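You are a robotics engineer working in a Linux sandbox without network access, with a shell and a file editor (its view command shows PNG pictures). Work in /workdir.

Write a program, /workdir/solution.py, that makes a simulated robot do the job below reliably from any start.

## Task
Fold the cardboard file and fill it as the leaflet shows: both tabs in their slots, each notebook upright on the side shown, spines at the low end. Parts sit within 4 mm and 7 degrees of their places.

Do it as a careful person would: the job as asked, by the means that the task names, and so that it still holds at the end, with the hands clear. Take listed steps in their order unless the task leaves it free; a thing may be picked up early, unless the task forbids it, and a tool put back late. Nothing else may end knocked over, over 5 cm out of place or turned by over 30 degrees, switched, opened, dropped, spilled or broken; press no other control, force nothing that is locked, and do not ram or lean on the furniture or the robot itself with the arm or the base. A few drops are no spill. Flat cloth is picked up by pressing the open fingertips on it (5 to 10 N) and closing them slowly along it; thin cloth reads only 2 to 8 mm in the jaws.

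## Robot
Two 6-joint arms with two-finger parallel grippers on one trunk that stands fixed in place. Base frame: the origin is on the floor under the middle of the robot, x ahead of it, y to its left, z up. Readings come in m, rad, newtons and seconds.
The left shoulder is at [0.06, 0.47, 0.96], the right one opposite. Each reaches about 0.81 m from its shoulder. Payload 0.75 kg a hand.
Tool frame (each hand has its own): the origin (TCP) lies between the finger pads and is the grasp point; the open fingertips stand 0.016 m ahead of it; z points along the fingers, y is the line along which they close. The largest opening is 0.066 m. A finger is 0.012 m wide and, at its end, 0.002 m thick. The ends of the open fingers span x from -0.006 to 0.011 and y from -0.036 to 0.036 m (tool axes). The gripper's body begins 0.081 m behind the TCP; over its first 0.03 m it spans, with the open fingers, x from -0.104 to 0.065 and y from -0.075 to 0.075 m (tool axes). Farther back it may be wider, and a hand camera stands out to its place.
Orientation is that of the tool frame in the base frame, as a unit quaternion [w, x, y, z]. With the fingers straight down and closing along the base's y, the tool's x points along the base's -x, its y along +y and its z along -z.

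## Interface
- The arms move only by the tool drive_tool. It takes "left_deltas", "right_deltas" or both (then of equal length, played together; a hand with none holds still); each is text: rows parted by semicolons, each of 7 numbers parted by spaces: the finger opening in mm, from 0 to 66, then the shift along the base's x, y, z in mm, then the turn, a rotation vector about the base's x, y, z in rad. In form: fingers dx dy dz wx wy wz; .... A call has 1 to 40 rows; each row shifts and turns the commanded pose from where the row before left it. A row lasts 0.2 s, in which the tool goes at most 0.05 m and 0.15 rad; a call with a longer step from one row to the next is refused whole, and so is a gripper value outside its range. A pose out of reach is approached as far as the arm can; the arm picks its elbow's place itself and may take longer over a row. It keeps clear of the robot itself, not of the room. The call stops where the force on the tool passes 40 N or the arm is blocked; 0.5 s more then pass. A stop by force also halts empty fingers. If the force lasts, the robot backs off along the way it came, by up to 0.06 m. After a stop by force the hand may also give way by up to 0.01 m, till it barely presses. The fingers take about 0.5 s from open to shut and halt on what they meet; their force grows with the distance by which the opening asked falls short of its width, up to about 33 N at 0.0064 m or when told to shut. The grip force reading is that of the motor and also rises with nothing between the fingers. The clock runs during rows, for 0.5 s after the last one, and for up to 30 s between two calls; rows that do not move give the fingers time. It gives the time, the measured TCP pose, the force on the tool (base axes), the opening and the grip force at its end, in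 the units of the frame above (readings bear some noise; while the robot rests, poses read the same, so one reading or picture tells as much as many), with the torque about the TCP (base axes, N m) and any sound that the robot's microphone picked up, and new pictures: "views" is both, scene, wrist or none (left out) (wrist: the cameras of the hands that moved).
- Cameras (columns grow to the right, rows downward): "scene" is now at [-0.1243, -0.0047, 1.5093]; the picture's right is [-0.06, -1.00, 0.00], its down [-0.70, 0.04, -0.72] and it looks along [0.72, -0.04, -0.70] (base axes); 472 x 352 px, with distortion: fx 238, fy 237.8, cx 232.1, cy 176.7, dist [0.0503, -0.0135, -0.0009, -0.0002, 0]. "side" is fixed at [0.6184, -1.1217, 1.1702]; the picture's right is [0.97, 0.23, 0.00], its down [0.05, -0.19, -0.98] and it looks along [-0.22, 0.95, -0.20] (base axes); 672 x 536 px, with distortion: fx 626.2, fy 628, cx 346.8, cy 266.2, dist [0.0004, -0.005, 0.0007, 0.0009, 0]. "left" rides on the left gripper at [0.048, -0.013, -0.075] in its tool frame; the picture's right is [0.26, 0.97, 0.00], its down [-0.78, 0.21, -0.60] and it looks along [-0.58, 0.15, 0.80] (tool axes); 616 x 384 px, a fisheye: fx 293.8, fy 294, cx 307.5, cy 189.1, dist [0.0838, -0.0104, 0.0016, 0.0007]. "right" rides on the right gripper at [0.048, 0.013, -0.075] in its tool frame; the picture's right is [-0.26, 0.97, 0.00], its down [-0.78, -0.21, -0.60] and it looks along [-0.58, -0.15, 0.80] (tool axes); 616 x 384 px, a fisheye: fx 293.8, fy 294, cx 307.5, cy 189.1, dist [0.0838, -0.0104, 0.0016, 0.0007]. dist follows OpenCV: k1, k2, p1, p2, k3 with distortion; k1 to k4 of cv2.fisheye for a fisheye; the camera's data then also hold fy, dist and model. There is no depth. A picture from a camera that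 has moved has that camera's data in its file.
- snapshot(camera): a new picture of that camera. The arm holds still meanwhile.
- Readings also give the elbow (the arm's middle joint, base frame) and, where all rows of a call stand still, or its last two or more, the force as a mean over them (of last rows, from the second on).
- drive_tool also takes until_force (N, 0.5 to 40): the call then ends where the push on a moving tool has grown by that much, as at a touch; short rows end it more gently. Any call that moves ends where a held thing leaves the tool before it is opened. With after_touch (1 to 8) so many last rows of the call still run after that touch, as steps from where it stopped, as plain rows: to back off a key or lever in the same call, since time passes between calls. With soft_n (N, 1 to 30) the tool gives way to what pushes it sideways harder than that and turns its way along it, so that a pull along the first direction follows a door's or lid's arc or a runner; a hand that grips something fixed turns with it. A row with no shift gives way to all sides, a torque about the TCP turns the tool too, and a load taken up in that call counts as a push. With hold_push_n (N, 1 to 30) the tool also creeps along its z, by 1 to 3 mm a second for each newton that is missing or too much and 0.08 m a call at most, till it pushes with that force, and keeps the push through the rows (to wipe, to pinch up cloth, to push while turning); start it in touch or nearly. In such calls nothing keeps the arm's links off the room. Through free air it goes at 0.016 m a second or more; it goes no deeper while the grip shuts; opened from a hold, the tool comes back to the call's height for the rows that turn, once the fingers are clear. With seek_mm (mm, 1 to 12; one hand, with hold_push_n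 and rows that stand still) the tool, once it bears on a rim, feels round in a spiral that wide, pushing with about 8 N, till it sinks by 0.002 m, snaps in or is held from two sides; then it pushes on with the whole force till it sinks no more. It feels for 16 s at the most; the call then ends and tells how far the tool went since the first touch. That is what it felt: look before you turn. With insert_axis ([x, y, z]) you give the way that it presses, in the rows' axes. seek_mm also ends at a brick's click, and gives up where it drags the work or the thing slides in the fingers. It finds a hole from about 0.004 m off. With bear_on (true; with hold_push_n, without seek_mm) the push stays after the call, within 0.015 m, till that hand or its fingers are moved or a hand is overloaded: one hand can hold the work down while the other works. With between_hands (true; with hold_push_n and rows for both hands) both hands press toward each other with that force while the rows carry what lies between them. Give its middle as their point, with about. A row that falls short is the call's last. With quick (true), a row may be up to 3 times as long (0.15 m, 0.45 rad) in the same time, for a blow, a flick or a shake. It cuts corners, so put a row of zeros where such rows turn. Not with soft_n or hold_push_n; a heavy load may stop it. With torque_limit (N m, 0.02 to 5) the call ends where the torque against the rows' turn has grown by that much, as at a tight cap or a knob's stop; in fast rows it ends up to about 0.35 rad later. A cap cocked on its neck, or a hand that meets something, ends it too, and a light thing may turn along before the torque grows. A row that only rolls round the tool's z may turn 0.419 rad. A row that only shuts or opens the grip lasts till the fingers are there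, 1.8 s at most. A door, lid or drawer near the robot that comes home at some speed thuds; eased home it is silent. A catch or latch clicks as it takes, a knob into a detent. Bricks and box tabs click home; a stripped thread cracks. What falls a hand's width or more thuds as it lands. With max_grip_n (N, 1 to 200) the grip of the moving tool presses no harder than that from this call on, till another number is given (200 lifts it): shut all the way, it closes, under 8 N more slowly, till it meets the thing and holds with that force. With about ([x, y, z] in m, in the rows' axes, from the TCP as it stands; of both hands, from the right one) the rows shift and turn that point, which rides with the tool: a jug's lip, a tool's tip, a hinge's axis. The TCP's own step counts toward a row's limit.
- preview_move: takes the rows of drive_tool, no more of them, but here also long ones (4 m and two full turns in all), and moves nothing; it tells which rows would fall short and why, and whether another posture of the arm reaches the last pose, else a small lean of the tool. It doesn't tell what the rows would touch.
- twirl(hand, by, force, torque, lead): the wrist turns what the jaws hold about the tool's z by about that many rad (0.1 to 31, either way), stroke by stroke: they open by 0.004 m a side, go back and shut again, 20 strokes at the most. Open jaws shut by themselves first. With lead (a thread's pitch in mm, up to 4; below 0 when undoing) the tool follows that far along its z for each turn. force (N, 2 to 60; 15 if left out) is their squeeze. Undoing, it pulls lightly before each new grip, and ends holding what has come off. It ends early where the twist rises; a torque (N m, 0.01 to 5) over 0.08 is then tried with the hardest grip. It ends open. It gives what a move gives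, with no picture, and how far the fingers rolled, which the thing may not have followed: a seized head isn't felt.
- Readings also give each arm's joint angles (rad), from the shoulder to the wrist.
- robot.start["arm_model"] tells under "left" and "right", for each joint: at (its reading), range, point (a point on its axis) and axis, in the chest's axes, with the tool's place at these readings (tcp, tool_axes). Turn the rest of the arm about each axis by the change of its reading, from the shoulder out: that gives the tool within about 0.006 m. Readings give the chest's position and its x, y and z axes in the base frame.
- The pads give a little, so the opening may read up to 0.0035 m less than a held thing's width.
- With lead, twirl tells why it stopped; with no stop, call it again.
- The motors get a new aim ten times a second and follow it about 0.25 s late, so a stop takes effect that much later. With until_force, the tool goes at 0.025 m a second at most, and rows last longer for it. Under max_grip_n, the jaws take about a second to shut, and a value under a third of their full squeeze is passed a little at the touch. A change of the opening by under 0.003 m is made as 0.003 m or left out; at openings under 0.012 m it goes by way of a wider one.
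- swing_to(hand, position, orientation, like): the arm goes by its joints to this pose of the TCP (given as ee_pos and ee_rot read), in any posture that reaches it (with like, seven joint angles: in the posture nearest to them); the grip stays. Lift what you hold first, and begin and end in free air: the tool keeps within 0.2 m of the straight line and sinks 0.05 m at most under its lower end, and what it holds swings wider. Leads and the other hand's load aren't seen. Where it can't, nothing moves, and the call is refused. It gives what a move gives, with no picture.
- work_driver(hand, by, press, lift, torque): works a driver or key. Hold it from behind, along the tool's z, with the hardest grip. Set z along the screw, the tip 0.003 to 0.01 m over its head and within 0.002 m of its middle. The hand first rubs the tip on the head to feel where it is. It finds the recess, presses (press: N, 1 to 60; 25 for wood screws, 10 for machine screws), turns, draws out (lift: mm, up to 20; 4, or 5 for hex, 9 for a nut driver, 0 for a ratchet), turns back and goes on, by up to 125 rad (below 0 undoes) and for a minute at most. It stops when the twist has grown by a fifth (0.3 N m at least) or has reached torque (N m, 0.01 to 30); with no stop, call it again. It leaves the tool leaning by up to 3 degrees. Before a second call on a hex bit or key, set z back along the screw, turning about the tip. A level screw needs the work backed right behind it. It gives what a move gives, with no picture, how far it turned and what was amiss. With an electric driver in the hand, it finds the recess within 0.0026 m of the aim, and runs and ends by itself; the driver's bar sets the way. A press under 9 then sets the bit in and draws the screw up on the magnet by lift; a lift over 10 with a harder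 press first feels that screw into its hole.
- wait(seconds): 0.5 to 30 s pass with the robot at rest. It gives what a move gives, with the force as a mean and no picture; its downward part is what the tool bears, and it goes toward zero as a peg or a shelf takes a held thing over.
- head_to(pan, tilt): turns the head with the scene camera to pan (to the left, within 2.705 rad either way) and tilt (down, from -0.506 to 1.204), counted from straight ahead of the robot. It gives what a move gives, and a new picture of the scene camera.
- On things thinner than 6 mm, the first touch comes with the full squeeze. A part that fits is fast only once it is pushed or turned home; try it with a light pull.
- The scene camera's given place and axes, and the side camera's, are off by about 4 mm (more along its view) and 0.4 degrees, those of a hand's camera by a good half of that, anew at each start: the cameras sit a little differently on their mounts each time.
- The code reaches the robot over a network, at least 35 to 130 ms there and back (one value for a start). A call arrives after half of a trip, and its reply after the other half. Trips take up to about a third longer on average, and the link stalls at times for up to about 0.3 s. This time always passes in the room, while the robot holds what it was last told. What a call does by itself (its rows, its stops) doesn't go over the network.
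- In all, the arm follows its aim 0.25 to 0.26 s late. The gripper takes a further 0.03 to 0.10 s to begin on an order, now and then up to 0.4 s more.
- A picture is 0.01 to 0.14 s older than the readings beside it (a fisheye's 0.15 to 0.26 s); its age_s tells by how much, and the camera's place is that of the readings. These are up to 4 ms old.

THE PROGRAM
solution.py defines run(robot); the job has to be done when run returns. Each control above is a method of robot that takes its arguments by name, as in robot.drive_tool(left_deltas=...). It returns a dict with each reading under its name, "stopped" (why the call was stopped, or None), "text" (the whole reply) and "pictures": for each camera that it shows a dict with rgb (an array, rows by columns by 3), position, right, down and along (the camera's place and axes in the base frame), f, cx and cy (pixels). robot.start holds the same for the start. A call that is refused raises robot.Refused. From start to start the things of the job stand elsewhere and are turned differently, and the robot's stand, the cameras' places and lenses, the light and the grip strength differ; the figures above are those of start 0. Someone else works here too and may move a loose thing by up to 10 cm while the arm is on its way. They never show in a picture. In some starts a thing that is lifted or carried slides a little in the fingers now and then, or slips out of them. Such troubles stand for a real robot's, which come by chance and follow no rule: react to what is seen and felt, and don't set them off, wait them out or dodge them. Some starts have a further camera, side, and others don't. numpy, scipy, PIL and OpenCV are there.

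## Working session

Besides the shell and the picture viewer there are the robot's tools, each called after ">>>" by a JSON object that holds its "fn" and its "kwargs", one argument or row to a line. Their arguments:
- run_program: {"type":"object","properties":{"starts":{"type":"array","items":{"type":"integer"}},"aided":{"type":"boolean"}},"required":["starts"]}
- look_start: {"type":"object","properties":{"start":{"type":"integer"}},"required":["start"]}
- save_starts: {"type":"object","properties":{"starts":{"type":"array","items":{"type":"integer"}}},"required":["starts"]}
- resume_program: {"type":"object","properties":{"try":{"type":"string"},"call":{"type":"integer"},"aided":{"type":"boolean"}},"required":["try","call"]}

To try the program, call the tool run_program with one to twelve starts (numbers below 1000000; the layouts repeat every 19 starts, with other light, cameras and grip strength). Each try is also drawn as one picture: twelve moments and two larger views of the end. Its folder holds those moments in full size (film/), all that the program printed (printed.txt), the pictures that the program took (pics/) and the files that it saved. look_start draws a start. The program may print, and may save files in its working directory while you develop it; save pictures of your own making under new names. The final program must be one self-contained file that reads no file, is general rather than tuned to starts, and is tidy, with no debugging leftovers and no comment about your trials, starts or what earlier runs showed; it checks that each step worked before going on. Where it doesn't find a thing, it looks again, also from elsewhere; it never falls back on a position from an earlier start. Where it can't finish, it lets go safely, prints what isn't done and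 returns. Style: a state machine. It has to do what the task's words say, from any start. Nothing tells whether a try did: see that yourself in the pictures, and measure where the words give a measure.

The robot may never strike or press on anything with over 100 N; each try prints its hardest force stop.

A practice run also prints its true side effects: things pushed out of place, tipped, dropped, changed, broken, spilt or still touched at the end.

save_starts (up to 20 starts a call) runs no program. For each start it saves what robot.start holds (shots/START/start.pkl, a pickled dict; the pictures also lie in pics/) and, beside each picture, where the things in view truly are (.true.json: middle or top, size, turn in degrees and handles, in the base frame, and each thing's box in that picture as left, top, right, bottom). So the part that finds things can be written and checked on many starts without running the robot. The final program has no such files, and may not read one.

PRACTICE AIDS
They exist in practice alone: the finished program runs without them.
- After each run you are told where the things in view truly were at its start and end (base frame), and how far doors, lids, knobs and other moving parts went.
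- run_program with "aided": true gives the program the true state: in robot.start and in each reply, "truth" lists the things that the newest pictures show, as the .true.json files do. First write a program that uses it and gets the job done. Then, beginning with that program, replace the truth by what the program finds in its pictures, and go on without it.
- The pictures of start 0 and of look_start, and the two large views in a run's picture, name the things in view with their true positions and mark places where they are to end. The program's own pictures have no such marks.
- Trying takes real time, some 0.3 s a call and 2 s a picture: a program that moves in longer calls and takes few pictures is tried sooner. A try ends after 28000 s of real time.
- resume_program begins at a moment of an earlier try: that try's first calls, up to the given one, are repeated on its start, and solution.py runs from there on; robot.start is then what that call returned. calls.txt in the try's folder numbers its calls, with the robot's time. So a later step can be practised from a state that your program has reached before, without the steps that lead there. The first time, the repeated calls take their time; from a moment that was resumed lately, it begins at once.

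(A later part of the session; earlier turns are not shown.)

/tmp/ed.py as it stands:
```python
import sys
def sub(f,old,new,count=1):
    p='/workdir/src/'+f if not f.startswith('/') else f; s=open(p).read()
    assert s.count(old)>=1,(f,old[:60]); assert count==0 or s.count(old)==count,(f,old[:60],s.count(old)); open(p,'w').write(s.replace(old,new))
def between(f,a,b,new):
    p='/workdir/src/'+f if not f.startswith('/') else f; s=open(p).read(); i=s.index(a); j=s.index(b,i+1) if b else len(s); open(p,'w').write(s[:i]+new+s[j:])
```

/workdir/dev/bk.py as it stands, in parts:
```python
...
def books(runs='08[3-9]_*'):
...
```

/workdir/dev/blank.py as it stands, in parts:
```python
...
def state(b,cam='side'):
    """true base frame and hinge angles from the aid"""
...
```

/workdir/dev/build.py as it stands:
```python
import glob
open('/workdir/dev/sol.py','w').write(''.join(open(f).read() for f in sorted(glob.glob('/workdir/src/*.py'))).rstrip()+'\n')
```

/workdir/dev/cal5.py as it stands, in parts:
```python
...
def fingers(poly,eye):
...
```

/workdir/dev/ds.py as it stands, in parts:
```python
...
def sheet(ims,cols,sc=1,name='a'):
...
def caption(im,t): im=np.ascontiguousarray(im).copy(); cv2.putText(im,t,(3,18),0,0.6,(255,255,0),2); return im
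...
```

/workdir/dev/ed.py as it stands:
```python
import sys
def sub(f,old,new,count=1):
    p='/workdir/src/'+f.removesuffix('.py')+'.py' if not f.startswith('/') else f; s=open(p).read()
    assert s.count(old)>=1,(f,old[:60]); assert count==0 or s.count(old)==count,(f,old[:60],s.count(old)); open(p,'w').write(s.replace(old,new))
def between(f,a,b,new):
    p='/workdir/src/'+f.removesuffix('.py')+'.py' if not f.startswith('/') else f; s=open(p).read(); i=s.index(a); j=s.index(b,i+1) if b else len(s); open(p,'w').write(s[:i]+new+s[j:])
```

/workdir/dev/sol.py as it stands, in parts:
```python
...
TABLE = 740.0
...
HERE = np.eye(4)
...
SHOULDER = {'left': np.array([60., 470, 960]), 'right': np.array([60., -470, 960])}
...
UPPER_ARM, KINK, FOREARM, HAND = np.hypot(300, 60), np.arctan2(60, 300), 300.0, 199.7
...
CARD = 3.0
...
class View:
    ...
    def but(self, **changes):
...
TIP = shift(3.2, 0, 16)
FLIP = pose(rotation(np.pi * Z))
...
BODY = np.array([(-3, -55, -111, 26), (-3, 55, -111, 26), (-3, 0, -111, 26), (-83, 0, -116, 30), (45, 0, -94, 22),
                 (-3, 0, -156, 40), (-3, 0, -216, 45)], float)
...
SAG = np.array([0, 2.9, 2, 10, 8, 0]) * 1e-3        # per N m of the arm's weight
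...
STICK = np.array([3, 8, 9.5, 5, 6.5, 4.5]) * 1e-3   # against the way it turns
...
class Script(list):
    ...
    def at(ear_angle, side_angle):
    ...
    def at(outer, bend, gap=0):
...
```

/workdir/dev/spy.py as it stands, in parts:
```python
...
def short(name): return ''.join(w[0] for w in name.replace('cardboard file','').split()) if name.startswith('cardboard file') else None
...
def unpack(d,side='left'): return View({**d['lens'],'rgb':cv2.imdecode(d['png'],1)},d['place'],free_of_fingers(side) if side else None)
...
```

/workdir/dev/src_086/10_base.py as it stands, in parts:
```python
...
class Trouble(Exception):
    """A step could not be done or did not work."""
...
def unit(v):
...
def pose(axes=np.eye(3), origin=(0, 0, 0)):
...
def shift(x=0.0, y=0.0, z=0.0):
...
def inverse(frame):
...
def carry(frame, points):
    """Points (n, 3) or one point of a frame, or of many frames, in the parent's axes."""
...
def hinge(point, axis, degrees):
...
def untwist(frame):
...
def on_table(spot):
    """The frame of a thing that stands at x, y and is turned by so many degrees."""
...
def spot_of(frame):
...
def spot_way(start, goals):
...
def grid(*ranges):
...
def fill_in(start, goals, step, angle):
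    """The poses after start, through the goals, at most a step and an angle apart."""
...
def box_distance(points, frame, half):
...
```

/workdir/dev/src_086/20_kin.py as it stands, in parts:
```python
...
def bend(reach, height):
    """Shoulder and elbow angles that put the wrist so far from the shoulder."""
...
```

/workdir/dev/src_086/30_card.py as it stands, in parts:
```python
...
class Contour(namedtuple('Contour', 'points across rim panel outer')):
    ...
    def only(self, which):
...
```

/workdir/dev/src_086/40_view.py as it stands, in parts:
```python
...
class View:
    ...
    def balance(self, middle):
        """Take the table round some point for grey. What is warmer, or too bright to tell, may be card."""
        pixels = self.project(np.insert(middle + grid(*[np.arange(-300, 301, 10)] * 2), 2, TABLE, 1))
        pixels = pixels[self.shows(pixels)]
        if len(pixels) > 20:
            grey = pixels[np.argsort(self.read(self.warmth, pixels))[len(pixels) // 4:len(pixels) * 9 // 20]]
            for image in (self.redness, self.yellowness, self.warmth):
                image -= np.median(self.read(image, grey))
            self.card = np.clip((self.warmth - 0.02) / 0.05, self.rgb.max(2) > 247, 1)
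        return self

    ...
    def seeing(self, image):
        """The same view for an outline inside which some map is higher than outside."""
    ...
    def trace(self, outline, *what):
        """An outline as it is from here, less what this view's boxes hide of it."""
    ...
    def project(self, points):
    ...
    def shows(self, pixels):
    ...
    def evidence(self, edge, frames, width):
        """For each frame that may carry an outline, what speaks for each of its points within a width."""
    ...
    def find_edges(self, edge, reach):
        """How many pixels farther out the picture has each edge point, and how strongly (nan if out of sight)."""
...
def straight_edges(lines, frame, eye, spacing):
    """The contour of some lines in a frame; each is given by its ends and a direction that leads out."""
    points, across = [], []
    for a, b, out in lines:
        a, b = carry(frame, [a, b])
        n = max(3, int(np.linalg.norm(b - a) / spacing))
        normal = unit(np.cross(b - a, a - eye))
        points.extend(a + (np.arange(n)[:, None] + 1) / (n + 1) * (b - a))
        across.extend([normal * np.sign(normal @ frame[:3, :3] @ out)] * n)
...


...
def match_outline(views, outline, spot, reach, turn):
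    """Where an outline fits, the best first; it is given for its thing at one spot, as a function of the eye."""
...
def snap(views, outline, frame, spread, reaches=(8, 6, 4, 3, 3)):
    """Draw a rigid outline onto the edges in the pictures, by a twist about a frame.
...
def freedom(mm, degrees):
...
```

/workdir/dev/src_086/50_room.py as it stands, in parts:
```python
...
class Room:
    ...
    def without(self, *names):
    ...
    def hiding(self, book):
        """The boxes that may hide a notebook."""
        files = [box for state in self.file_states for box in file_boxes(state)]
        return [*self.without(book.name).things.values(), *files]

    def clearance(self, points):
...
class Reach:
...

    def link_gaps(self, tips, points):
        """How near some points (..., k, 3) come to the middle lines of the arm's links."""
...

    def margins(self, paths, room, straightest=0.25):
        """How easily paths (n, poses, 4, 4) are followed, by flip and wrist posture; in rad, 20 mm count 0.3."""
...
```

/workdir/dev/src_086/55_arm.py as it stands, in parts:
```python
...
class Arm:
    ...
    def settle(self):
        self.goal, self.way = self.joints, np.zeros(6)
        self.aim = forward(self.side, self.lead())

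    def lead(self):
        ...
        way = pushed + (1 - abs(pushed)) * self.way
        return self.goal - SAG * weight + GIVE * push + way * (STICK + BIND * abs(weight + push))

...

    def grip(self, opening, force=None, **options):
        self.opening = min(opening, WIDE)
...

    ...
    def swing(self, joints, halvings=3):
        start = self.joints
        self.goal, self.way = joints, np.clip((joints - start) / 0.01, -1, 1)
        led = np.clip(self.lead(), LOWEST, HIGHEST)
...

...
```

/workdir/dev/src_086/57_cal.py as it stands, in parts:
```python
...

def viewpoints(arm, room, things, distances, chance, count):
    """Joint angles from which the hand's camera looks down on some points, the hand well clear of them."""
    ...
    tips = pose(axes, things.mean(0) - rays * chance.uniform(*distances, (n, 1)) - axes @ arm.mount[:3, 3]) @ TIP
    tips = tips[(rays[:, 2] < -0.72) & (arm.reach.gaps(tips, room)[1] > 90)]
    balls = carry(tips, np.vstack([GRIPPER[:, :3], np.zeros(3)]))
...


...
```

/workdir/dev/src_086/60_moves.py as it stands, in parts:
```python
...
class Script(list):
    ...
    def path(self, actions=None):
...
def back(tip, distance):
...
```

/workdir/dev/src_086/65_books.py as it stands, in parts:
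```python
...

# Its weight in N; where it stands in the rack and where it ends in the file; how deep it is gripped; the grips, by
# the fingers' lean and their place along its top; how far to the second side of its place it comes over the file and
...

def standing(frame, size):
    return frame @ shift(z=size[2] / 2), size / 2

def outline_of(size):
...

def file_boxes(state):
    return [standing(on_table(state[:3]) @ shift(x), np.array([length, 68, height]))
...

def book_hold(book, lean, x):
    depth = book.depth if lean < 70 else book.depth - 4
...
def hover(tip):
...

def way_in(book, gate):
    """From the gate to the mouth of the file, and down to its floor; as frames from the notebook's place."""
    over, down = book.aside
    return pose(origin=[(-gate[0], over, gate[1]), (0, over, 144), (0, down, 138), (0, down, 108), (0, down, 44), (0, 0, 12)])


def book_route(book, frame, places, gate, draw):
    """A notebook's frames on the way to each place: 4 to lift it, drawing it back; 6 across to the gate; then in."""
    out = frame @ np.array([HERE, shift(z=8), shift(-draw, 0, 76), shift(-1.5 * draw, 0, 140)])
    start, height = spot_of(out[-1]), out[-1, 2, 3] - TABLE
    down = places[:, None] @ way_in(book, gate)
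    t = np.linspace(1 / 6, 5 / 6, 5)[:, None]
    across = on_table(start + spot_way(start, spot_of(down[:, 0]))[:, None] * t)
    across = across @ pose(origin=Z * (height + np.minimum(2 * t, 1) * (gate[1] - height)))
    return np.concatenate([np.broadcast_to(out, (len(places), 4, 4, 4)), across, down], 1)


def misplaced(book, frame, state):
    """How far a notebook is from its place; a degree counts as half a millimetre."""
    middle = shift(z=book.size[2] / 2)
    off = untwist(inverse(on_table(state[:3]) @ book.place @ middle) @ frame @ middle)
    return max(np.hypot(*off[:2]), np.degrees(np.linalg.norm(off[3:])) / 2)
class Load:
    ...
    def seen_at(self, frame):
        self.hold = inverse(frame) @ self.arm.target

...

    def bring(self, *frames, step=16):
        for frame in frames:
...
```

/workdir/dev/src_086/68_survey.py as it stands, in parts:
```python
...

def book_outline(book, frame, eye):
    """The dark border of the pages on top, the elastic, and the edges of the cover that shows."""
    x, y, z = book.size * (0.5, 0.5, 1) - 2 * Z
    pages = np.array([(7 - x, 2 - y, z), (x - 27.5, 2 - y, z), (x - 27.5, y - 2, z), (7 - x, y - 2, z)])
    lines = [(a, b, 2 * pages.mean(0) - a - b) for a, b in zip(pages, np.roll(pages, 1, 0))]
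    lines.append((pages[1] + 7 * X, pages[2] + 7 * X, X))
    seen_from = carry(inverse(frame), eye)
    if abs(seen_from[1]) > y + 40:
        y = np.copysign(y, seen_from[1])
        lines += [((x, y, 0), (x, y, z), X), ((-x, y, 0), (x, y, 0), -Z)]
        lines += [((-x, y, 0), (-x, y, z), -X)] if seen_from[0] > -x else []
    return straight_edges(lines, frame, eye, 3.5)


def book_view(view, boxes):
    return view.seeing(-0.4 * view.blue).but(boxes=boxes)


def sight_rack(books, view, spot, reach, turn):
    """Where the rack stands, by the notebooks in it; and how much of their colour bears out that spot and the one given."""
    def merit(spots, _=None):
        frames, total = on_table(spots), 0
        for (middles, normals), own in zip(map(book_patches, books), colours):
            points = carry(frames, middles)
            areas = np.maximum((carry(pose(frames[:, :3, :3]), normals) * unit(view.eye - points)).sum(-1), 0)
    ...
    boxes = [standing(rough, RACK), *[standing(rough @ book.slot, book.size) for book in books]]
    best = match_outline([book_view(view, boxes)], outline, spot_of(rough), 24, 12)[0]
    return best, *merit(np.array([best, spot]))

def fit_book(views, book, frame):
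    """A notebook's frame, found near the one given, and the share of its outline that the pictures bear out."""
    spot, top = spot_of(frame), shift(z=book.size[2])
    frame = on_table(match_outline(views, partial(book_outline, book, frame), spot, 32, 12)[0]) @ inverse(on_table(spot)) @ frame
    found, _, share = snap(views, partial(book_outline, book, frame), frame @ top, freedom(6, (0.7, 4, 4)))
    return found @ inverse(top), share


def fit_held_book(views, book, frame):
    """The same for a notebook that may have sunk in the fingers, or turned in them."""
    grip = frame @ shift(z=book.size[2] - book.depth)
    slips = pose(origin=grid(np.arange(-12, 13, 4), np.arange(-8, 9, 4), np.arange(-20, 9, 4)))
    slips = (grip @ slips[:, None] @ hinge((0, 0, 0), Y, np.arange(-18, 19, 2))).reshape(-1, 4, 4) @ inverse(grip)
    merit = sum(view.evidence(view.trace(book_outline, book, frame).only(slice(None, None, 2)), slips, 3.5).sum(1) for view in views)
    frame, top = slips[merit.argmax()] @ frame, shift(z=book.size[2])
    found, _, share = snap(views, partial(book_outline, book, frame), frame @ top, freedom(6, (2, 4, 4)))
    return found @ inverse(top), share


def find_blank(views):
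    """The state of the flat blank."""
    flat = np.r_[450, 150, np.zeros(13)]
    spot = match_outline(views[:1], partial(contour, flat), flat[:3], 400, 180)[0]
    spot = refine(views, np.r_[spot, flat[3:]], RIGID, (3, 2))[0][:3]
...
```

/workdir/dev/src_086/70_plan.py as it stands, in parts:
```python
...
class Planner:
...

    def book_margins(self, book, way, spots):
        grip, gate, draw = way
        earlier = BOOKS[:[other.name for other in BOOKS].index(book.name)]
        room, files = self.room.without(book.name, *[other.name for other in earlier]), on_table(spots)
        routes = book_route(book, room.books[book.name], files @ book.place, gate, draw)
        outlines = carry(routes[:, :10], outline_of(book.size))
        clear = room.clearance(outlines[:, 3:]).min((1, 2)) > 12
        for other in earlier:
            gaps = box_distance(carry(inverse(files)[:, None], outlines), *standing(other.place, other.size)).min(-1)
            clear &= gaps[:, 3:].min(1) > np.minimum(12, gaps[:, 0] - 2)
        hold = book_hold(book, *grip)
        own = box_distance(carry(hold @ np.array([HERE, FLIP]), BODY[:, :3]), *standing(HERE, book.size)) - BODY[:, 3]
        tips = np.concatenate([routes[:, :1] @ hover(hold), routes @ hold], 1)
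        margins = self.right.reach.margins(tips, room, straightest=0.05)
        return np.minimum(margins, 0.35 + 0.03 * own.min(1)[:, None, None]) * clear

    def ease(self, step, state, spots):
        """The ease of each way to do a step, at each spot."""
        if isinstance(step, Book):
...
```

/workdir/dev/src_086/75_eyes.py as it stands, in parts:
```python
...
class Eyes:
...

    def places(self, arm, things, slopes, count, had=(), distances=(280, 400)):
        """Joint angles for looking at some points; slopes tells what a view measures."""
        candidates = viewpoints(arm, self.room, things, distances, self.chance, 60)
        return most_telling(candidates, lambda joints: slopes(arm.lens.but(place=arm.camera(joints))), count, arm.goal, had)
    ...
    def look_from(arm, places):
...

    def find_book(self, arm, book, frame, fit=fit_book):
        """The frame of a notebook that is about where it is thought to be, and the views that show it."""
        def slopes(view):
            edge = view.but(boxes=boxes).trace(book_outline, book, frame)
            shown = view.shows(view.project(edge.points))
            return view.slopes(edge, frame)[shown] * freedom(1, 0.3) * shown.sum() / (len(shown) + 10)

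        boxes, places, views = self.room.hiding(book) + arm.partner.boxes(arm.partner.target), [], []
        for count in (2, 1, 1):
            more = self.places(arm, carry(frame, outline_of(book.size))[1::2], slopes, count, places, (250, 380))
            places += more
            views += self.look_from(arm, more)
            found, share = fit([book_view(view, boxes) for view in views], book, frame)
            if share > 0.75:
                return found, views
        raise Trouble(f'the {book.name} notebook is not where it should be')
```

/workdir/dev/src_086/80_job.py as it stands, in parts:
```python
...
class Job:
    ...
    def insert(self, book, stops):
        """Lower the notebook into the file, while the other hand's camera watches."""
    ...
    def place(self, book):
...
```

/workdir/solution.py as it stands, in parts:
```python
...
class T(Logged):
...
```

```bash
cd /workdir && cat > dev/edit.py <<'E'
from ed import *
sub('40_view',"""            self.card = np.clip((self.warmth - 0.02) / 0.05, self.rgb.max(2) > 247, 1)
""","""            self.card = np.clip((self.warmth - 0.02) / 0.05, self.rgb.max(2) > 247, 1) * (self.redness < 0.33)
            self.warmth = np.minimum(self.warmth, 0.33)
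""")
sub('40_view','What is warmer, or too bright to tell, may be card.','What is a little warmer, or too bright to tell, may be card.')
between('50_room',"    def link_gaps(","    def margins(",'''    def elbow_and_wrist(self, tips):
        """Where they are, from the shoulder."""
        wrist = carry(tips @ inverse(TIP), (0, 0, -HAND)) - SHOULDER[self.side]
        reach = np.hypot(wrist[..., :1], wrist[..., 1:2])
        lean = bend(reach, wrist[..., 2:])[0] + KINK
        return UPPER_ARM * np.concatenate([np.sin(lean) * wrist[..., :2] / reach, np.cos(lean)], -1), wrist

    def link_gaps(self, tips, points):
        """How near some points (..., k, 3) come to the middle lines of the arm's links."""
        elbow, wrist = self.elbow_and_wrist(tips)
        links = [a + t * (b - a) for a, b in ((0, elbow), (elbow, wrist)) for t in np.linspace(0, 1, 7)]
        return np.min([np.linalg.norm(points - SHOULDER[self.side] - at[..., None, :], axis=-1).min(-1) for at in links], 0)

    def spare_torque(self, tips, load):
        """How many N m more the shoulder could raise, with a load in the fingers."""
        tips = inverse(self.stand) @ tips
        elbow, wrist = self.elbow_and_wrist(tips)
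        moment = 8.4 * elbow + 9.5 * wrist + (3 + load) * (carry(tips, (0, 0, -16)) - SHOULDER[self.side])
        return 12.3 - (moment[..., :2] * unit(wrist[..., :2])).sum(-1) / 1000

''')
sub('50_room',"        files = [box for state in self.file_states for box in file_boxes(state)]","        files = [(on_table(state[:3]) @ frame, half) for state in self.file_states for frame, half in FILE_BOXES]")
sub('55_arm',"""        self.goal, self.way = self.joints, np.zeros(6)
""","""        self.goal, self.way, self.bias = self.joints, np.zeros(6), np.zeros(6)
""")
sub('55_arm',"return self.goal - SAG * weight","return self.goal + self.bias - SAG * weight")
sub('55_arm',"self.goal, self.way = joints, np.clip((joints - start) / 0.01, -1, 1)","self.goal, self.way, self.bias = joints, np.clip((joints - start) / 0.01, -1, 1), np.zeros(6)")
sub('55_arm',"    def grip(self, opening",'''    def trim(self, before):
        """From now on aim off by what the joints fall short; those at rest since before may have to be turned back."""
        miss = self.goal - self.joints
        way = self.way * np.where(miss * np.sign(self.way) < -0.001, 0.4, 1) + miss / STICK
        self.way = np.where(abs(self.goal - before) < 0.003, np.clip(way, -1, 1), self.way)
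        self.bias = np.clip(self.bias + miss * (abs(self.way) == 1), -0.02, 0.02)

    def grip(self, opening''')
sub('57_cal',"def viewpoints(arm, room, things, distances, chance, count):","def viewpoints(arm, room, things, distances, chance, count, steep=0.72):")
sub('57_cal',"(rays[:, 2] < -0.72)","(rays[:, 2] < -steep)")
between('65_books',"# Its weight in N","def standing(",'''# Its weight in N; its redness and yellowness; the mix of red, green and blue in which it stands out; where it stands in
# the rack and where it ends in the file; how deep it is gripped; the grips, by the fingers' lean and their place along
# its top; how far to the second side of its place it comes over the file and goes down; and the gates it may come
# through: so far behind its place and so high.
Book = namedtuple('Book', 'name size weight tint mix slot place depth grips aside gates')
BOOKS = (Book('orange', np.array([150, 22, 185]), 4.8, (0.4, 0.4), (0.85, 0, -1.1), shift(0, 36, 10), shift(0, -14.5, CARD),
              30, ((0, 0), (15, 3), (30, 2), (75, -16), (88, -14), (60, -22)), (7, 7), ((0, 160),)),
         Book('green', np.array([155, 24, 210]), 6.1, (-0.2, 0.2), (-2.3, 2.3, -0.45), shift(0, -36, 10), shift(0, 14, CARD),
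              21, ((0, 0), (15, 3), (30, 5), (45, 5), (60, 3), (72, 0), (82, -5)), (12, -1), ((0, 212), (185, 156))))


def ways_to_load(book):
    return [(grip, gate, draw) for draw in (0, 60, 110, 160) for grip in book.grips for gate in book.gates]


''')
between('65_books',"def file_boxes(","def book_hold(",'''FILE_BOXES = [standing(shift(x), np.array([length, 68, height])) for x, length, height in ((0, 198, 72), (25, 148, 97), (55, 88, 126))]


''')
between('65_books',"def way_in(","def misplaced(",'''def way_in(book, gate):
    """From the gate to the mouth of the file, and down to its floor; as frames from the notebook's place."""
    over, down = book.aside
    return pose(origin=[(-gate[0], over, gate[1]), (0, over, 154), (0, down, 152), (0, down, 108), (0, down, 66), (0, 0, 44)])


def book_route(book, frame, places, gate, draw):
    """A notebook's frames on the way to each place: 5 to lift it; 6 across to the gate; then in.

    Far out the shoulder cannot raise it, so it may first be drawn back along what it stands on.
    """
    out = frame @ pose(origin=[(0, 0, 0), (0, 0, 8), (-draw, 0, 8), (-draw, 0, 76), (-draw, 0, 140)])
    start, height = spot_of(out[-1]), out[-1, 2, 3] - TABLE
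    down = places[:, None] @ way_in(book, gate)
    t = np.linspace(1 / 6, 5 / 6, 5)[:, None]
    across = on_table(start + spot_way(start, spot_of(down[:, 0]))[:, None] * t)
    across = across @ pose(origin=Z * (height + np.minimum(2 * t, 1) * (gate[1] - height)))
    return np.concatenate([np.broadcast_to(out, (len(places), 5, 4, 4)), across, down, places[:, None]], 1)


''')
sub('65_books',"self.hold = inverse(frame) @ self.arm.target","self.hold = inverse(frame) @ self.arm.tip")
sub('65_books',"""    def bring(self, *frames""",'''    def lower(self, *frames):
        """The same in short steps, each corrected by what the one before fell short."""
        for frame in fill_in(self.frame, frames, 14, 1):
            before = self.arm.goal
            if not self.reach(frame, 5):
                return False
            self.arm.trim(before)
        return True

    def bring(self, *frames''')
between('68_survey',"def book_outline(","def sight_rack(",'''def book_outline(book, frame, eye):
    """The edges of the cover against the pages, the elastic and what lies behind, and of the elastic on the pages."""
    x, y, z = book.size * (0.5, 0.5, 1)
    seen_from = carry(inverse(frame), eye)
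    s, pages, elastic = np.sign(seen_from[1]), y - 2, ((x - 27.3, X), (x - 20.1, -X))
    sight = unit((seen_from[0] + x, seen_from[1], 0))
    round_spine = s * np.array([-sight[1], sight[0], 0])
    spine = np.array([4 - x, np.copysign(y - 4, round_spine[1]), 0]) + 4 * round_spine
    lines = [((7 - x, s * pages, z), (x - 27, s * pages, z), Z - s * Y), (spine, spine + z * Z, round_spine)]
    if seen_from[2] > z + 40:
        lines.append(((7 - x, -s * pages, z - 2), (x - 27, -s * pages, z - 2), s * Y))
        lines += [((at, -pages, z - 0.5), (at, pages, z - 0.5), -out) for at, out in (*elastic, (7 - x, -X))]
    if abs(seen_from[1]) > y + 30:
        fore = np.array([x - 1, s * (pages if seen_from[0] > x else y), 0])
        lines += [(fore, fore + z * Z, X - s * Y), ((-x, s * y, 0), (x, s * y, 0), -Z)]
        lines += [((at, s * y, 0), (at, s * y, z), out) for at, out in elastic]
    return straight_edges(lines, frame, eye, 3.5)


def book_view(view, book, boxes):
    return view.seeing(gaussian_filter(view.rgb @ np.float32(book.mix) / 255, 0.6)).but(boxes=boxes)


''')
sub('68_survey',"match_outline([book_view(view, boxes)], outline","match_outline([view.seeing(-0.4 * view.blue).but(boxes=boxes)], outline")
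between('68_survey',"def fit_book(","def find_blank(",'''def fit_book(views, book, frame):
    """The frame of a notebook that stands near the one given."""
    spot, lift = spot_of(frame), shift(z=frame[2, 3] - TABLE)
    frame = on_table(match_outline(views, partial(book_outline, book, on_table(spot) @ lift), spot, 32, 12)[0]) @ lift
    middle = shift(z=book.size[2] / 2)
    return snap(views, partial(book_outline, book, frame), frame @ middle, freedom((6, 6, LIFT), (TILT, TILT, 4)))[0] @ inverse(middle)


LIFT, TILT = 0.3, 0.1
HELD = freedom((6, 3, 4), (0.5, 4, 0.7))


def fit_held_book(views, book, frame):
    """The same for a notebook that may have sunk in the fingers, or turned in them."""
    grip = shift(z=book.size[2] - book.depth)
    slips = pose(origin=grid(np.arange(-20, 21, 4), np.arange(-4, 5, 4), np.arange(-20, 9, 4)))
    slips = (frame @ grip @ slips[:, None] @ hinge((0, 0, 0), Y, np.arange(-20, 21, 2))).reshape(-1, 4, 4) @ inverse(frame @ grip)
    merit = sum(view.evidence(view.trace(book_outline, book, frame).only(slice(None, None, 2)), slips, 3.5).sum(1) for view in views)
    frame = slips[merit.argmax()] @ frame
    return snap(views, partial(book_outline, book, frame), frame @ grip, HELD)[0] @ inverse(grip)


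''')
# eyes
sub('75_eyes','''    def places(self, arm, things, slopes, count, had=(), distances=(280, 400)):''','''    def places(self, arm, things, slopes, count, had, distances=(280, 400), steep=0.72):''')
sub('75_eyes',"distances, self.chance, 60)","distances, self.chance, 60, steep)")
between('75_eyes',"    def find_book(",None,'''    def find_book(self, arm, book, frame, fit=fit_book):
        """The frame of a notebook that is about where it is thought to be, and the views that show it."""
        def slopes(view):
            edge = view.but(boxes=boxes + other_arm).trace(book_outline, book, frame)
            shown = view.shows(view.project(edge.points))
            return view.slopes(edge, frame)[shown] * freedom(1, 0.3) * shown.sum() / (len(shown) + 10)

        boxes, other_arm, places, views = self.room.hiding(book), arm.partner.boxes(arm.partner.target), [], []
        for count in (2, 1, 1):
            more = self.places(arm, carry(frame, outline_of(book.size)), slopes, count, places, (270, 400), 0.45)
            places += more
            views += self.look_from(arm, more)
            found = fit([book_view(view, book, boxes) for view in views], book, frame)
            if book_shown([book_view(view, book, boxes + other_arm) for view in views], book, found):
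                return found, views
        raise Trouble(f'the {book.name} notebook is not where it should be')
''')
sub('68_survey',"def find_blank(",'''def book_shown(views, book, frame):
    """Whether most of a notebook's outline is there, and enough of it to place it along and across."""
    _, slopes, share = snap(views, partial(book_outline, book, frame), frame, freedom(0.01, 0.01), (3,))
    return share > 0.65 and (slopes[:, :2] ** 2).sum(0).min() > 15


def find_blank(''')
# planner
between('70_plan',"    def book_margins(","    def ease(",'''    def book_margins(self, book, way, spots):
        grip, gate, draw = way
        earlier = BOOKS[:[other.name for other in BOOKS].index(book.name)]
        room, files = self.room.without(book.name, *[other.name for other in earlier]), on_table(spots)
        routes, hold = book_route(book, room.books[book.name], files @ book.place, gate, draw), book_hold(book, *grip)
        outlines = carry(routes[:, :11], outline_of(book.size))
        clear = room.clearance(outlines[:, 4:]).min((1, 2)) > 12
        clear &= draw == 0 or room.without('rack', *room.books).clearance(outlines[:1, 2]).min(initial=99) > 12
        for box in FILE_BOXES + [standing(other.place, other.size) for other in earlier]:
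            gaps = box_distance(carry(inverse(files)[:, None], outlines), *box).min(-1)
            clear &= (gaps[:, 2:].min(1) > np.minimum(12, gaps[:, 0] - 2)) & ((gaps[:, 0] > 0) | (draw == 0))
        own = box_distance(carry(hold @ np.array([HERE, FLIP]), BODY[:, :3]), *standing(HERE, book.size)) - BODY[:, 3]
        tips = np.concatenate([routes[:, :1] @ hover(hold), routes @ hold], 1)
        strong = 0.25 * self.right.reach.spare_torque(tips[:, 3:], book.weight).min(1)
        margins = np.minimum(self.right.reach.margins(tips, room, straightest=0.05), strong)
        return np.minimum(margins, 0.35 + 0.03 * own.min(1)[:, None, None]) * clear

''')
E
python3 dev/edit.py && python3 dev/build.py && cat > dev/nb.py <<'E'
from bk import *
from multiprocessing import Pool
def one(x):
    t,d=x; b=d['b']; V=[unpack(p,d['side']) for p in d['views']]; T=d['T']; m=shift(z=b.size[2]/2*(not d['held'])); t0=time.time()
    F=(fit_held_book if d['held'] else fit_book)([book_view(v,b,d['boxes'][:-4]) for v in V],b,d['frame'])
    W=[book_view(v,b,d['boxes']) for v in V]; _,sl,share=snap(W,partial(book_outline,b,F),F,freedom(0.01,0.01),(3,))
    return t,d['side'][0]+b.name[0]+'-H'[d['held']],d['tilt'],untwist(inverse(T@m)@F@m)*(1,1,1,57.3,57.3,57.3),share,(sl[:,:2]**2).sum(0),time.time()-t0,len(V)
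if __name__=='__main__':
    for a in sys.argv[2:]: exec(a,vars(sol))
    R=Pool(2).map(one,[x for x in books(sys.argv[1]) if x[1]['views']],1); np.set_printoptions(precision=1)
    for k in sorted({r[1] for r in R}):
        a=np.array([r[3] for r in R if r[1]==k and r[2]<1.5]); print(k,len(a),'med',np.median(a,0),'p80',np.percentile(abs(a),80,0))
    print('time',np.mean([r[6] for r in R]).round(1),'share',np.percentile([100*r[4] for r in R],(0,5,20,50)))
    for r in R:
        if np.hypot(*r[3][:2])>3 or r[4]<.65 or r[5].min()<15: print(r[0],r[1],r[2],r[3],'%.2f'%r[4],r[5],r[7])
E
python3 dev/nb.py '083_*'
```

```text
lg- 1 med [ 1.4  1.3 -0.2 -0.   0.  -0.2] p80 [1.4 1.3 0.2 0.  0.  0.2]
lgH 6 med [-1.4 -3.3 -1.3 -0.6  0.4 -0.1] p80 [5.7 3.6 9.3 0.7 0.6 0.3]
lo- 46 med [ 0.8  0.5  0.3  0.   0.  -0. ] p80 [1.4 1.2 0.6 0.  0.  0.6]
loH 19 med [ 0.2 -0.3 -1.1 -0.2  0.2 -0.4] p80 [1.4 1.7 3.3 0.8 0.7 1.1]
rg- 11 med [ 0.6  0.1 -0.7 -0.   0.  -0.1] p80 [2.2 0.6 1.5 0.1 0.  0.6]
ro- 11 med [ 0.7 -0.6 -0.8  0.1  0.  -0.2] p80 [1.  1.3 0.9 0.1 0.  0.4]
time 0.9 share [48.  65.6 82.9 93.2]
083_213:13 lgH 1 [ 0.1 -3.2 -0.1 -0.6 -0.2 -0.1] 0.93 [327.5 270. ] 4
083_213:20 lgH 1 [-2.1 -3.6 -0.9 -1.2  0.6  0.1] 0.76 [ 88.5 122.2] 2
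083_213:21 lgH 6 [10.5 -3.6 -0.  -1.9 -6.1  0.4] 0.70 [149.  206.5] 4
083_213:25 lgH 14 [ 23.8  -0.7   2.8  -0.4 -13.7  -0.1] 0.84 [137.4 126.5] 2
083_214:14 lo- 0 [ 0.3  1.1  0.7  0.   0.1 -0.7] 1.00 [106.2  14.2] 2
083_214:15 lo- 0 [ 1.   1.2  0.7  0.   0.1 -0.6] 1.00 [96.1  8.8] 2
083_214:16 lo- 0 [ 0.6  1.6  0.6  0.   0.1 -0.3] 1.00 [110.3  11.8] 2
083_214:29 lgH 1 [ -9.3  -3.9 -13.6  -0.2   0.3  -0.2] 0.91 [13.4 65.8] 1
083_217:4 ro- 0 [25.2 -0.6  0.3 -0.  -0.  -0.4] 0.48 [  7.  175.5] 2
083_217:16 rg- 0 [23.7 -0.  -1.5  0.  -0.   0.2] 0.48 [ 10.3 184.9] 2
083_217:22 loH 1 [-4.5 -1.7 -4.2 -0.6  1.6  0.2] 0.94 [ 63.4 231.1] 2
083_217:27 loH 2 [-2.9  1.  -0.3  0.4  1.8 -0.2] 0.88 [ 40.2 213.9] 2
083_217:34 rg- 0 [ 0.7 -0.7 -1.5  0.  -0.   0.5] 0.50 [ 31.8 180.3] 2
083_217:37 rg- 0 [-0.3 -0.4 -0.8 -0.   0.   0.2] 0.52 [ 53.5 198.7] 2
083_224:35 rg- 0 [ 5.4 -3.4  9.8  0.1  0.  -0.8] 0.58 [ 63.7 133.1] 2
083_224:38 lgH 1 [-5.7 -3.5 -9.3 -0.7  0.5 -0.7] 0.94 [24.7 92.2] 2
```

```bash
cd /workdir && cat > dev/vb.py <<'E'
from bk import *
def crop(v,P,size=240,sc=1.5):
    c=np.clip(np.median(P,0).astype(int)-size//2,0,(616-size,384-size)); return cv2.resize(v.rgb[c[1]:c[1]+size,c[0]:c[0]+size],None,fx=sc,fy=sc,interpolation=cv2.INTER_CUBIC),lambda P:(P-c+.5)*sc-.5
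if __name__=='__main__':
    ims=[]
    for t,d in books():
        if t in sys.argv[1:]:
            b=d['b']; V=[unpack(p,d['side']) for p in d['views']]; F=(fit_held_book if d['held'] else fit_book)([book_view(v,b,d['boxes'][:-4]) for v in V],b,d['frame'])
            for v in V[:2]:
                w=book_view(v,b,d['boxes']); e=w.trace(book_outline,b,F); m,pk=w.find_edges(e,3); P=v.project(e.points)
                im,f=crop(v,v.project(carry(F,outline_of(b.size))))
                for (x,y),g in zip(f(P),(pk>.25)&(abs(m)<1.3)): cv2.circle(im,(int(round(x)),int(round(y))),1,(0,0,255) if g else (255,0,255),-1)
                ims.append(caption(im,t))
    sheet(ims,4)
E
python3 dev/vb.py 083_217:4 083_217:16 083_217:34 083_224:38
```

```text
(no output)
```

View /workdir/dev/a.png

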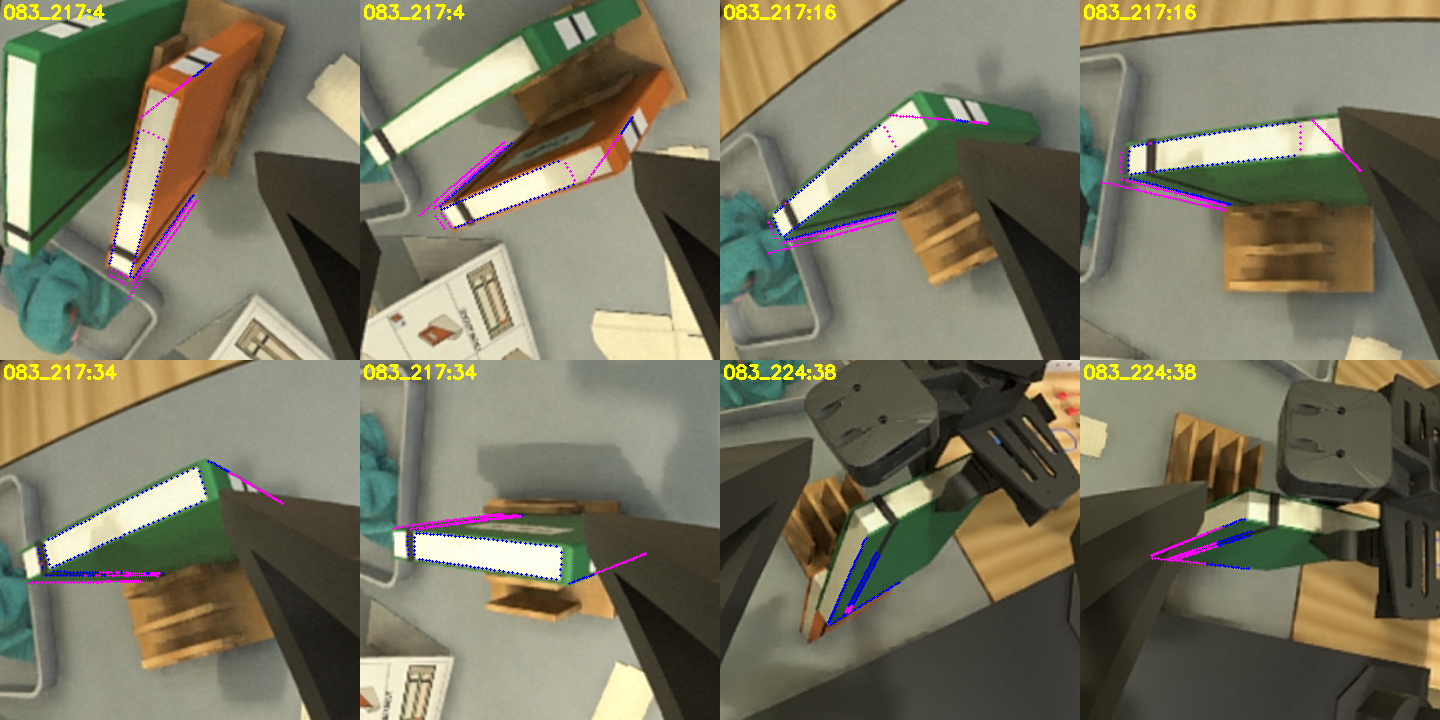

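```bash
cd /workdir && cat > dev/edit.py <<'E'
from ed import *
sub('40_view',"""        n = max(3, int(np.linalg.norm(b - a) / spacing))
        normal = unit(np.cross(b - a, a - eye))
""","""        normal = np.cross(b - a, unit((a + b) / 2 - eye))
        n, normal = max(3, int(np.linalg.norm(normal) / spacing)), unit(normal)
""")
sub('68_survey',"if abs(seen_from[1]) > y + 30:","if abs(seen_from[1]) > y + 0.2 * np.linalg.norm(seen_from - z / 2 * Z):")
E
python3 dev/edit.py; python3 dev/build.py; python3 - <<'E'
import sys; sys.path.insert(0,'dev')
from bk import *
np.set_printoptions(precision=1)
for t,d in books('083_start217'):
    if t in('083_217:4','083_217:16'):
        b=d['b']; V=[book_view(unpack(p,d['side']),b,d['boxes'][:-4]) for p in d['views']]; T=d['T']; print(untwist(inverse(T)@d['frame'])*(1,1,1,57,57,57))
        for w in (7.5,4.5,3,2):
            print(w,sum(v.evidence(v.trace(book_outline,b,T),T@pose(origin=grid(np.arange(-8,33,4),[0],[0]))@inverse(T),w).sum(1) for v in V))
E
python3 dev/nb.py '083_*'
```

```text
[ 0.5  0.6  0.5  0.   0.  -0.9]
7.5 [ -5.7   2.3   0.1   0.6  -3.7 -15.5 -12.  -11.5 -14.3 -16.3 -19.7]
4.5 [ 1.1 13.8 15.8 12.1 -4.3 -5.3  0.8  4.3  2.6 -1.  -5.2]
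3 [19.4 33.5 40.6 28.9 17.2 16.8 18.8 25.7 24.6 20.1 14.6]
2 [25.7 36.9 48.6 30.6 24.6 23.7 24.3 29.8 30.1 25.3 18.8]
[-1.5  4.5 -1.5  0.1  0.6  0.5]
7.5 [46.9 49.7 45.7 47.2 42.4 35.3 35.9 37.2 34.1 32.8 27.9]
4.5 [40.9 54.1 60.9 54.3 32.7 31.8 39.3 40.5 39.6 36.1 25.4]
3 [44.8 65.3 74.6 57.  43.5 41.  46.1 52.3 51.1 44.  34.5]
2 [47.5 64.5 79.6 53.3 47.  45.3 47.7 55.5 53.9 45.1 38.3]
lg- 1 med [ 1.6  1.5 -0.1 -0.   0.   0.1] p80 [1.6 1.5 0.1 0.  0.  0.1]
lgH 6 med [-0.5 -2.2 -0.9 -0.6  0.1  0. ] p80 [6.5 3.7 3.6 0.6 1.1 0.4]
lo- 46 med [ 0.9  0.5  0.3  0.   0.  -0.1] p80 [1.6 1.1 0.6 0.  0.  0.6]
loH 19 med [-0.4 -0.4 -1.5 -0.2  0.3 -0.4] p80 [1.6 1.7 3.  0.8 0.7 0.9]
rg- 11 med [ 0.7 -0.2 -0.7 -0.   0.  -0.2] p80 [2.2 0.6 1.4 0.  0.  0.6]
ro- 11 med [ 0.5 -0.4 -0.9  0.   0.  -0.2] p80 [1.  1.3 1.  0.  0.  0.4]
time 0.5 share [ 0.  72.9 84.  95.2]
083_213:13 lgH 1 [ 0.2 -3.3 -0.2 -0.6 -0.2  0. ] 0.95 [157.1 198.5] 4
083_213:20 lgH 1 [-1.9 -3.8 -1.4 -1.2  0.6  0.1] 0.80 [47.  88.8] 2
083_213:21 lgH 6 [10.6 -3.5  0.1 -1.9 -6.2  0.5] 0.81 [52.  92.5] 4
083_213:25 lgH 14 [ 23.8  -1.1   2.1  -0.4 -13.5  -0.2] 0.88 [73. 90.] 2
083_214:14 lo- 0 [ 0.3  1.1  0.6  0.   0.  -0.5] 1.00 [61.4  8.2] 2
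083_214:15 lo- 0 [ 1.   1.1  0.6  0.   0.  -0.4] 1.00 [54.9  5. ] 2
083_214:16 lo- 0 [ 0.6  1.6  0.6  0.   0.  -0.1] 1.00 [60.6  6.5] 2
083_214:22 lo- 0 [25.7  0.8  0.4 -0.   0.   0.5] 0.79 [ 7.8 35.2] 2
083_214:25 lo- 0 [25.   0.4  0.4 -0.   0.   0. ] 0.72 [ 7.1 21.5] 2
083_214:29 lgH 1 [10.1  1.4 -0.1 -0.  -2.1  0.4] 0.00 [0. 0.] 1
083_217:22 loH 1 [-5.7 -2.2 -6.2 -0.6  1.6 -0.1] 0.96 [27.3 72.8] 2
083_217:23 lo- 0 [ 1.   1.1  0.4  0.  -0.   0.2] 0.80 [12.1 24.7] 2
083_217:27 loH 2 [ 5.8 -0.8 -0.3 -0.1  6.   0.4] 0.78 [ 8.1 41.8] 2
083_217:30 lo- 0 [26.1  0.6  0.1  0.  -0.  -0.4] 0.73 [13.4 38.7] 2
083_224:8 lo- 0 [ 1.4  1.3  0.4  0.   0.  -1.1] 1.00 [19.1  4.4] 2
083_224:9 lo- 0 [ 1.7  0.3  0.3 -0.   0.  -0.9] 0.70 [12.7  2.1] 3
083_224:10 lo- 0 [ 1.3  0.8  0.5  0.   0.  -0.1] 0.70 [10.7  2.5] 2
083_224:35 rg- 0 [ 5.9 -4.   9.9  0.   0.  -0.7] 0.55 [ 31.1 101. ] 2
083_224:37 lgH 1 [ 0.4 -1.2 -3.6 -0.3 -0.6 -0. ] 0.98 [13.1 35.8] 2
083_224:38 lgH 1 [ -6.5  -3.7 -11.   -0.5   0.4  -0.7] 0.93 [ 8.2 30.4] 2
083_224:39 lg- 0 [ 1.6  1.5 -0.1 -0.   0.   0.1] 0.83 [10.  4.] 2
```

```bash
cd /workdir && python3 - <<'E'
import sys; sys.path.insert(0,'dev')
from bk import *
np.set_printoptions(precision=1)
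for t,d in books('083_start21[47]'):
    if t in('083_214:22','083_217:30'):
        b=d['b']; V=[book_view(unpack(p,d['side']),b,d['boxes'][:-4]) for p in d['views']]; T=d['T']; print(untwist(inverse(T)@d['frame'])*(1,1,1,57,57,57),[len(v.trace(book_outline,b,T).points) for v in V])
        for w in (7.5,4.5,3,2):
            print(w,sum(v.evidence(v.trace(book_outline,b,T),T@pose(origin=grid(np.arange(-8,33,4),[0],[0]))@inverse(T),w).sum(1) for v in V))
E
python3 dev/vb.py 083_214:22 083_217:30 083_217:27 083_224:9
```

```text
[ 2.9 -3.1  0.5  0.   0.   0.5] [87, 87]
7.5 [-38.1 -31.4 -28.7 -27.1 -25.3 -27.2 -25.1 -16.5 -12.7  -9.4  -8.5]
4.5 [-22.7 -18.7 -10.5  -6.6 -10.  -12.2 -10.1  -6.2  -0.7   0.8  -4.1]
3 [-18.1 -14.8  -4.6   1.2  -5.6  -6.3  -5.3  -3.9   3.5   4.1  -0.7]
2 [-21.2 -18.1 -10.2  -4.8  -9.9 -10.3  -9.5  -8.3  -1.8  -2.6  -5.1]
[ 6.6 -0.5  0.5  0.   0.  -0.9] [107, 86]
7.5 [-35.7 -30.6 -33.1 -27.  -20.7 -29.6 -31.7 -22.2 -19.6 -19.3 -19.1]
4.5 [-39.5 -29.1 -20.8 -19.2 -26.7 -30.7 -31.5 -27.1 -17.7 -13.3 -15.7]
3 [-42.8 -30.4 -15.9 -18.6 -30.5 -33.1 -31.3 -29.4 -16.8 -10.9 -14.8]
2 [-46.2 -35.5 -18.6 -24.9 -35.  -36.9 -33.6 -32.5 -21.4 -15.3 -18.7]
```

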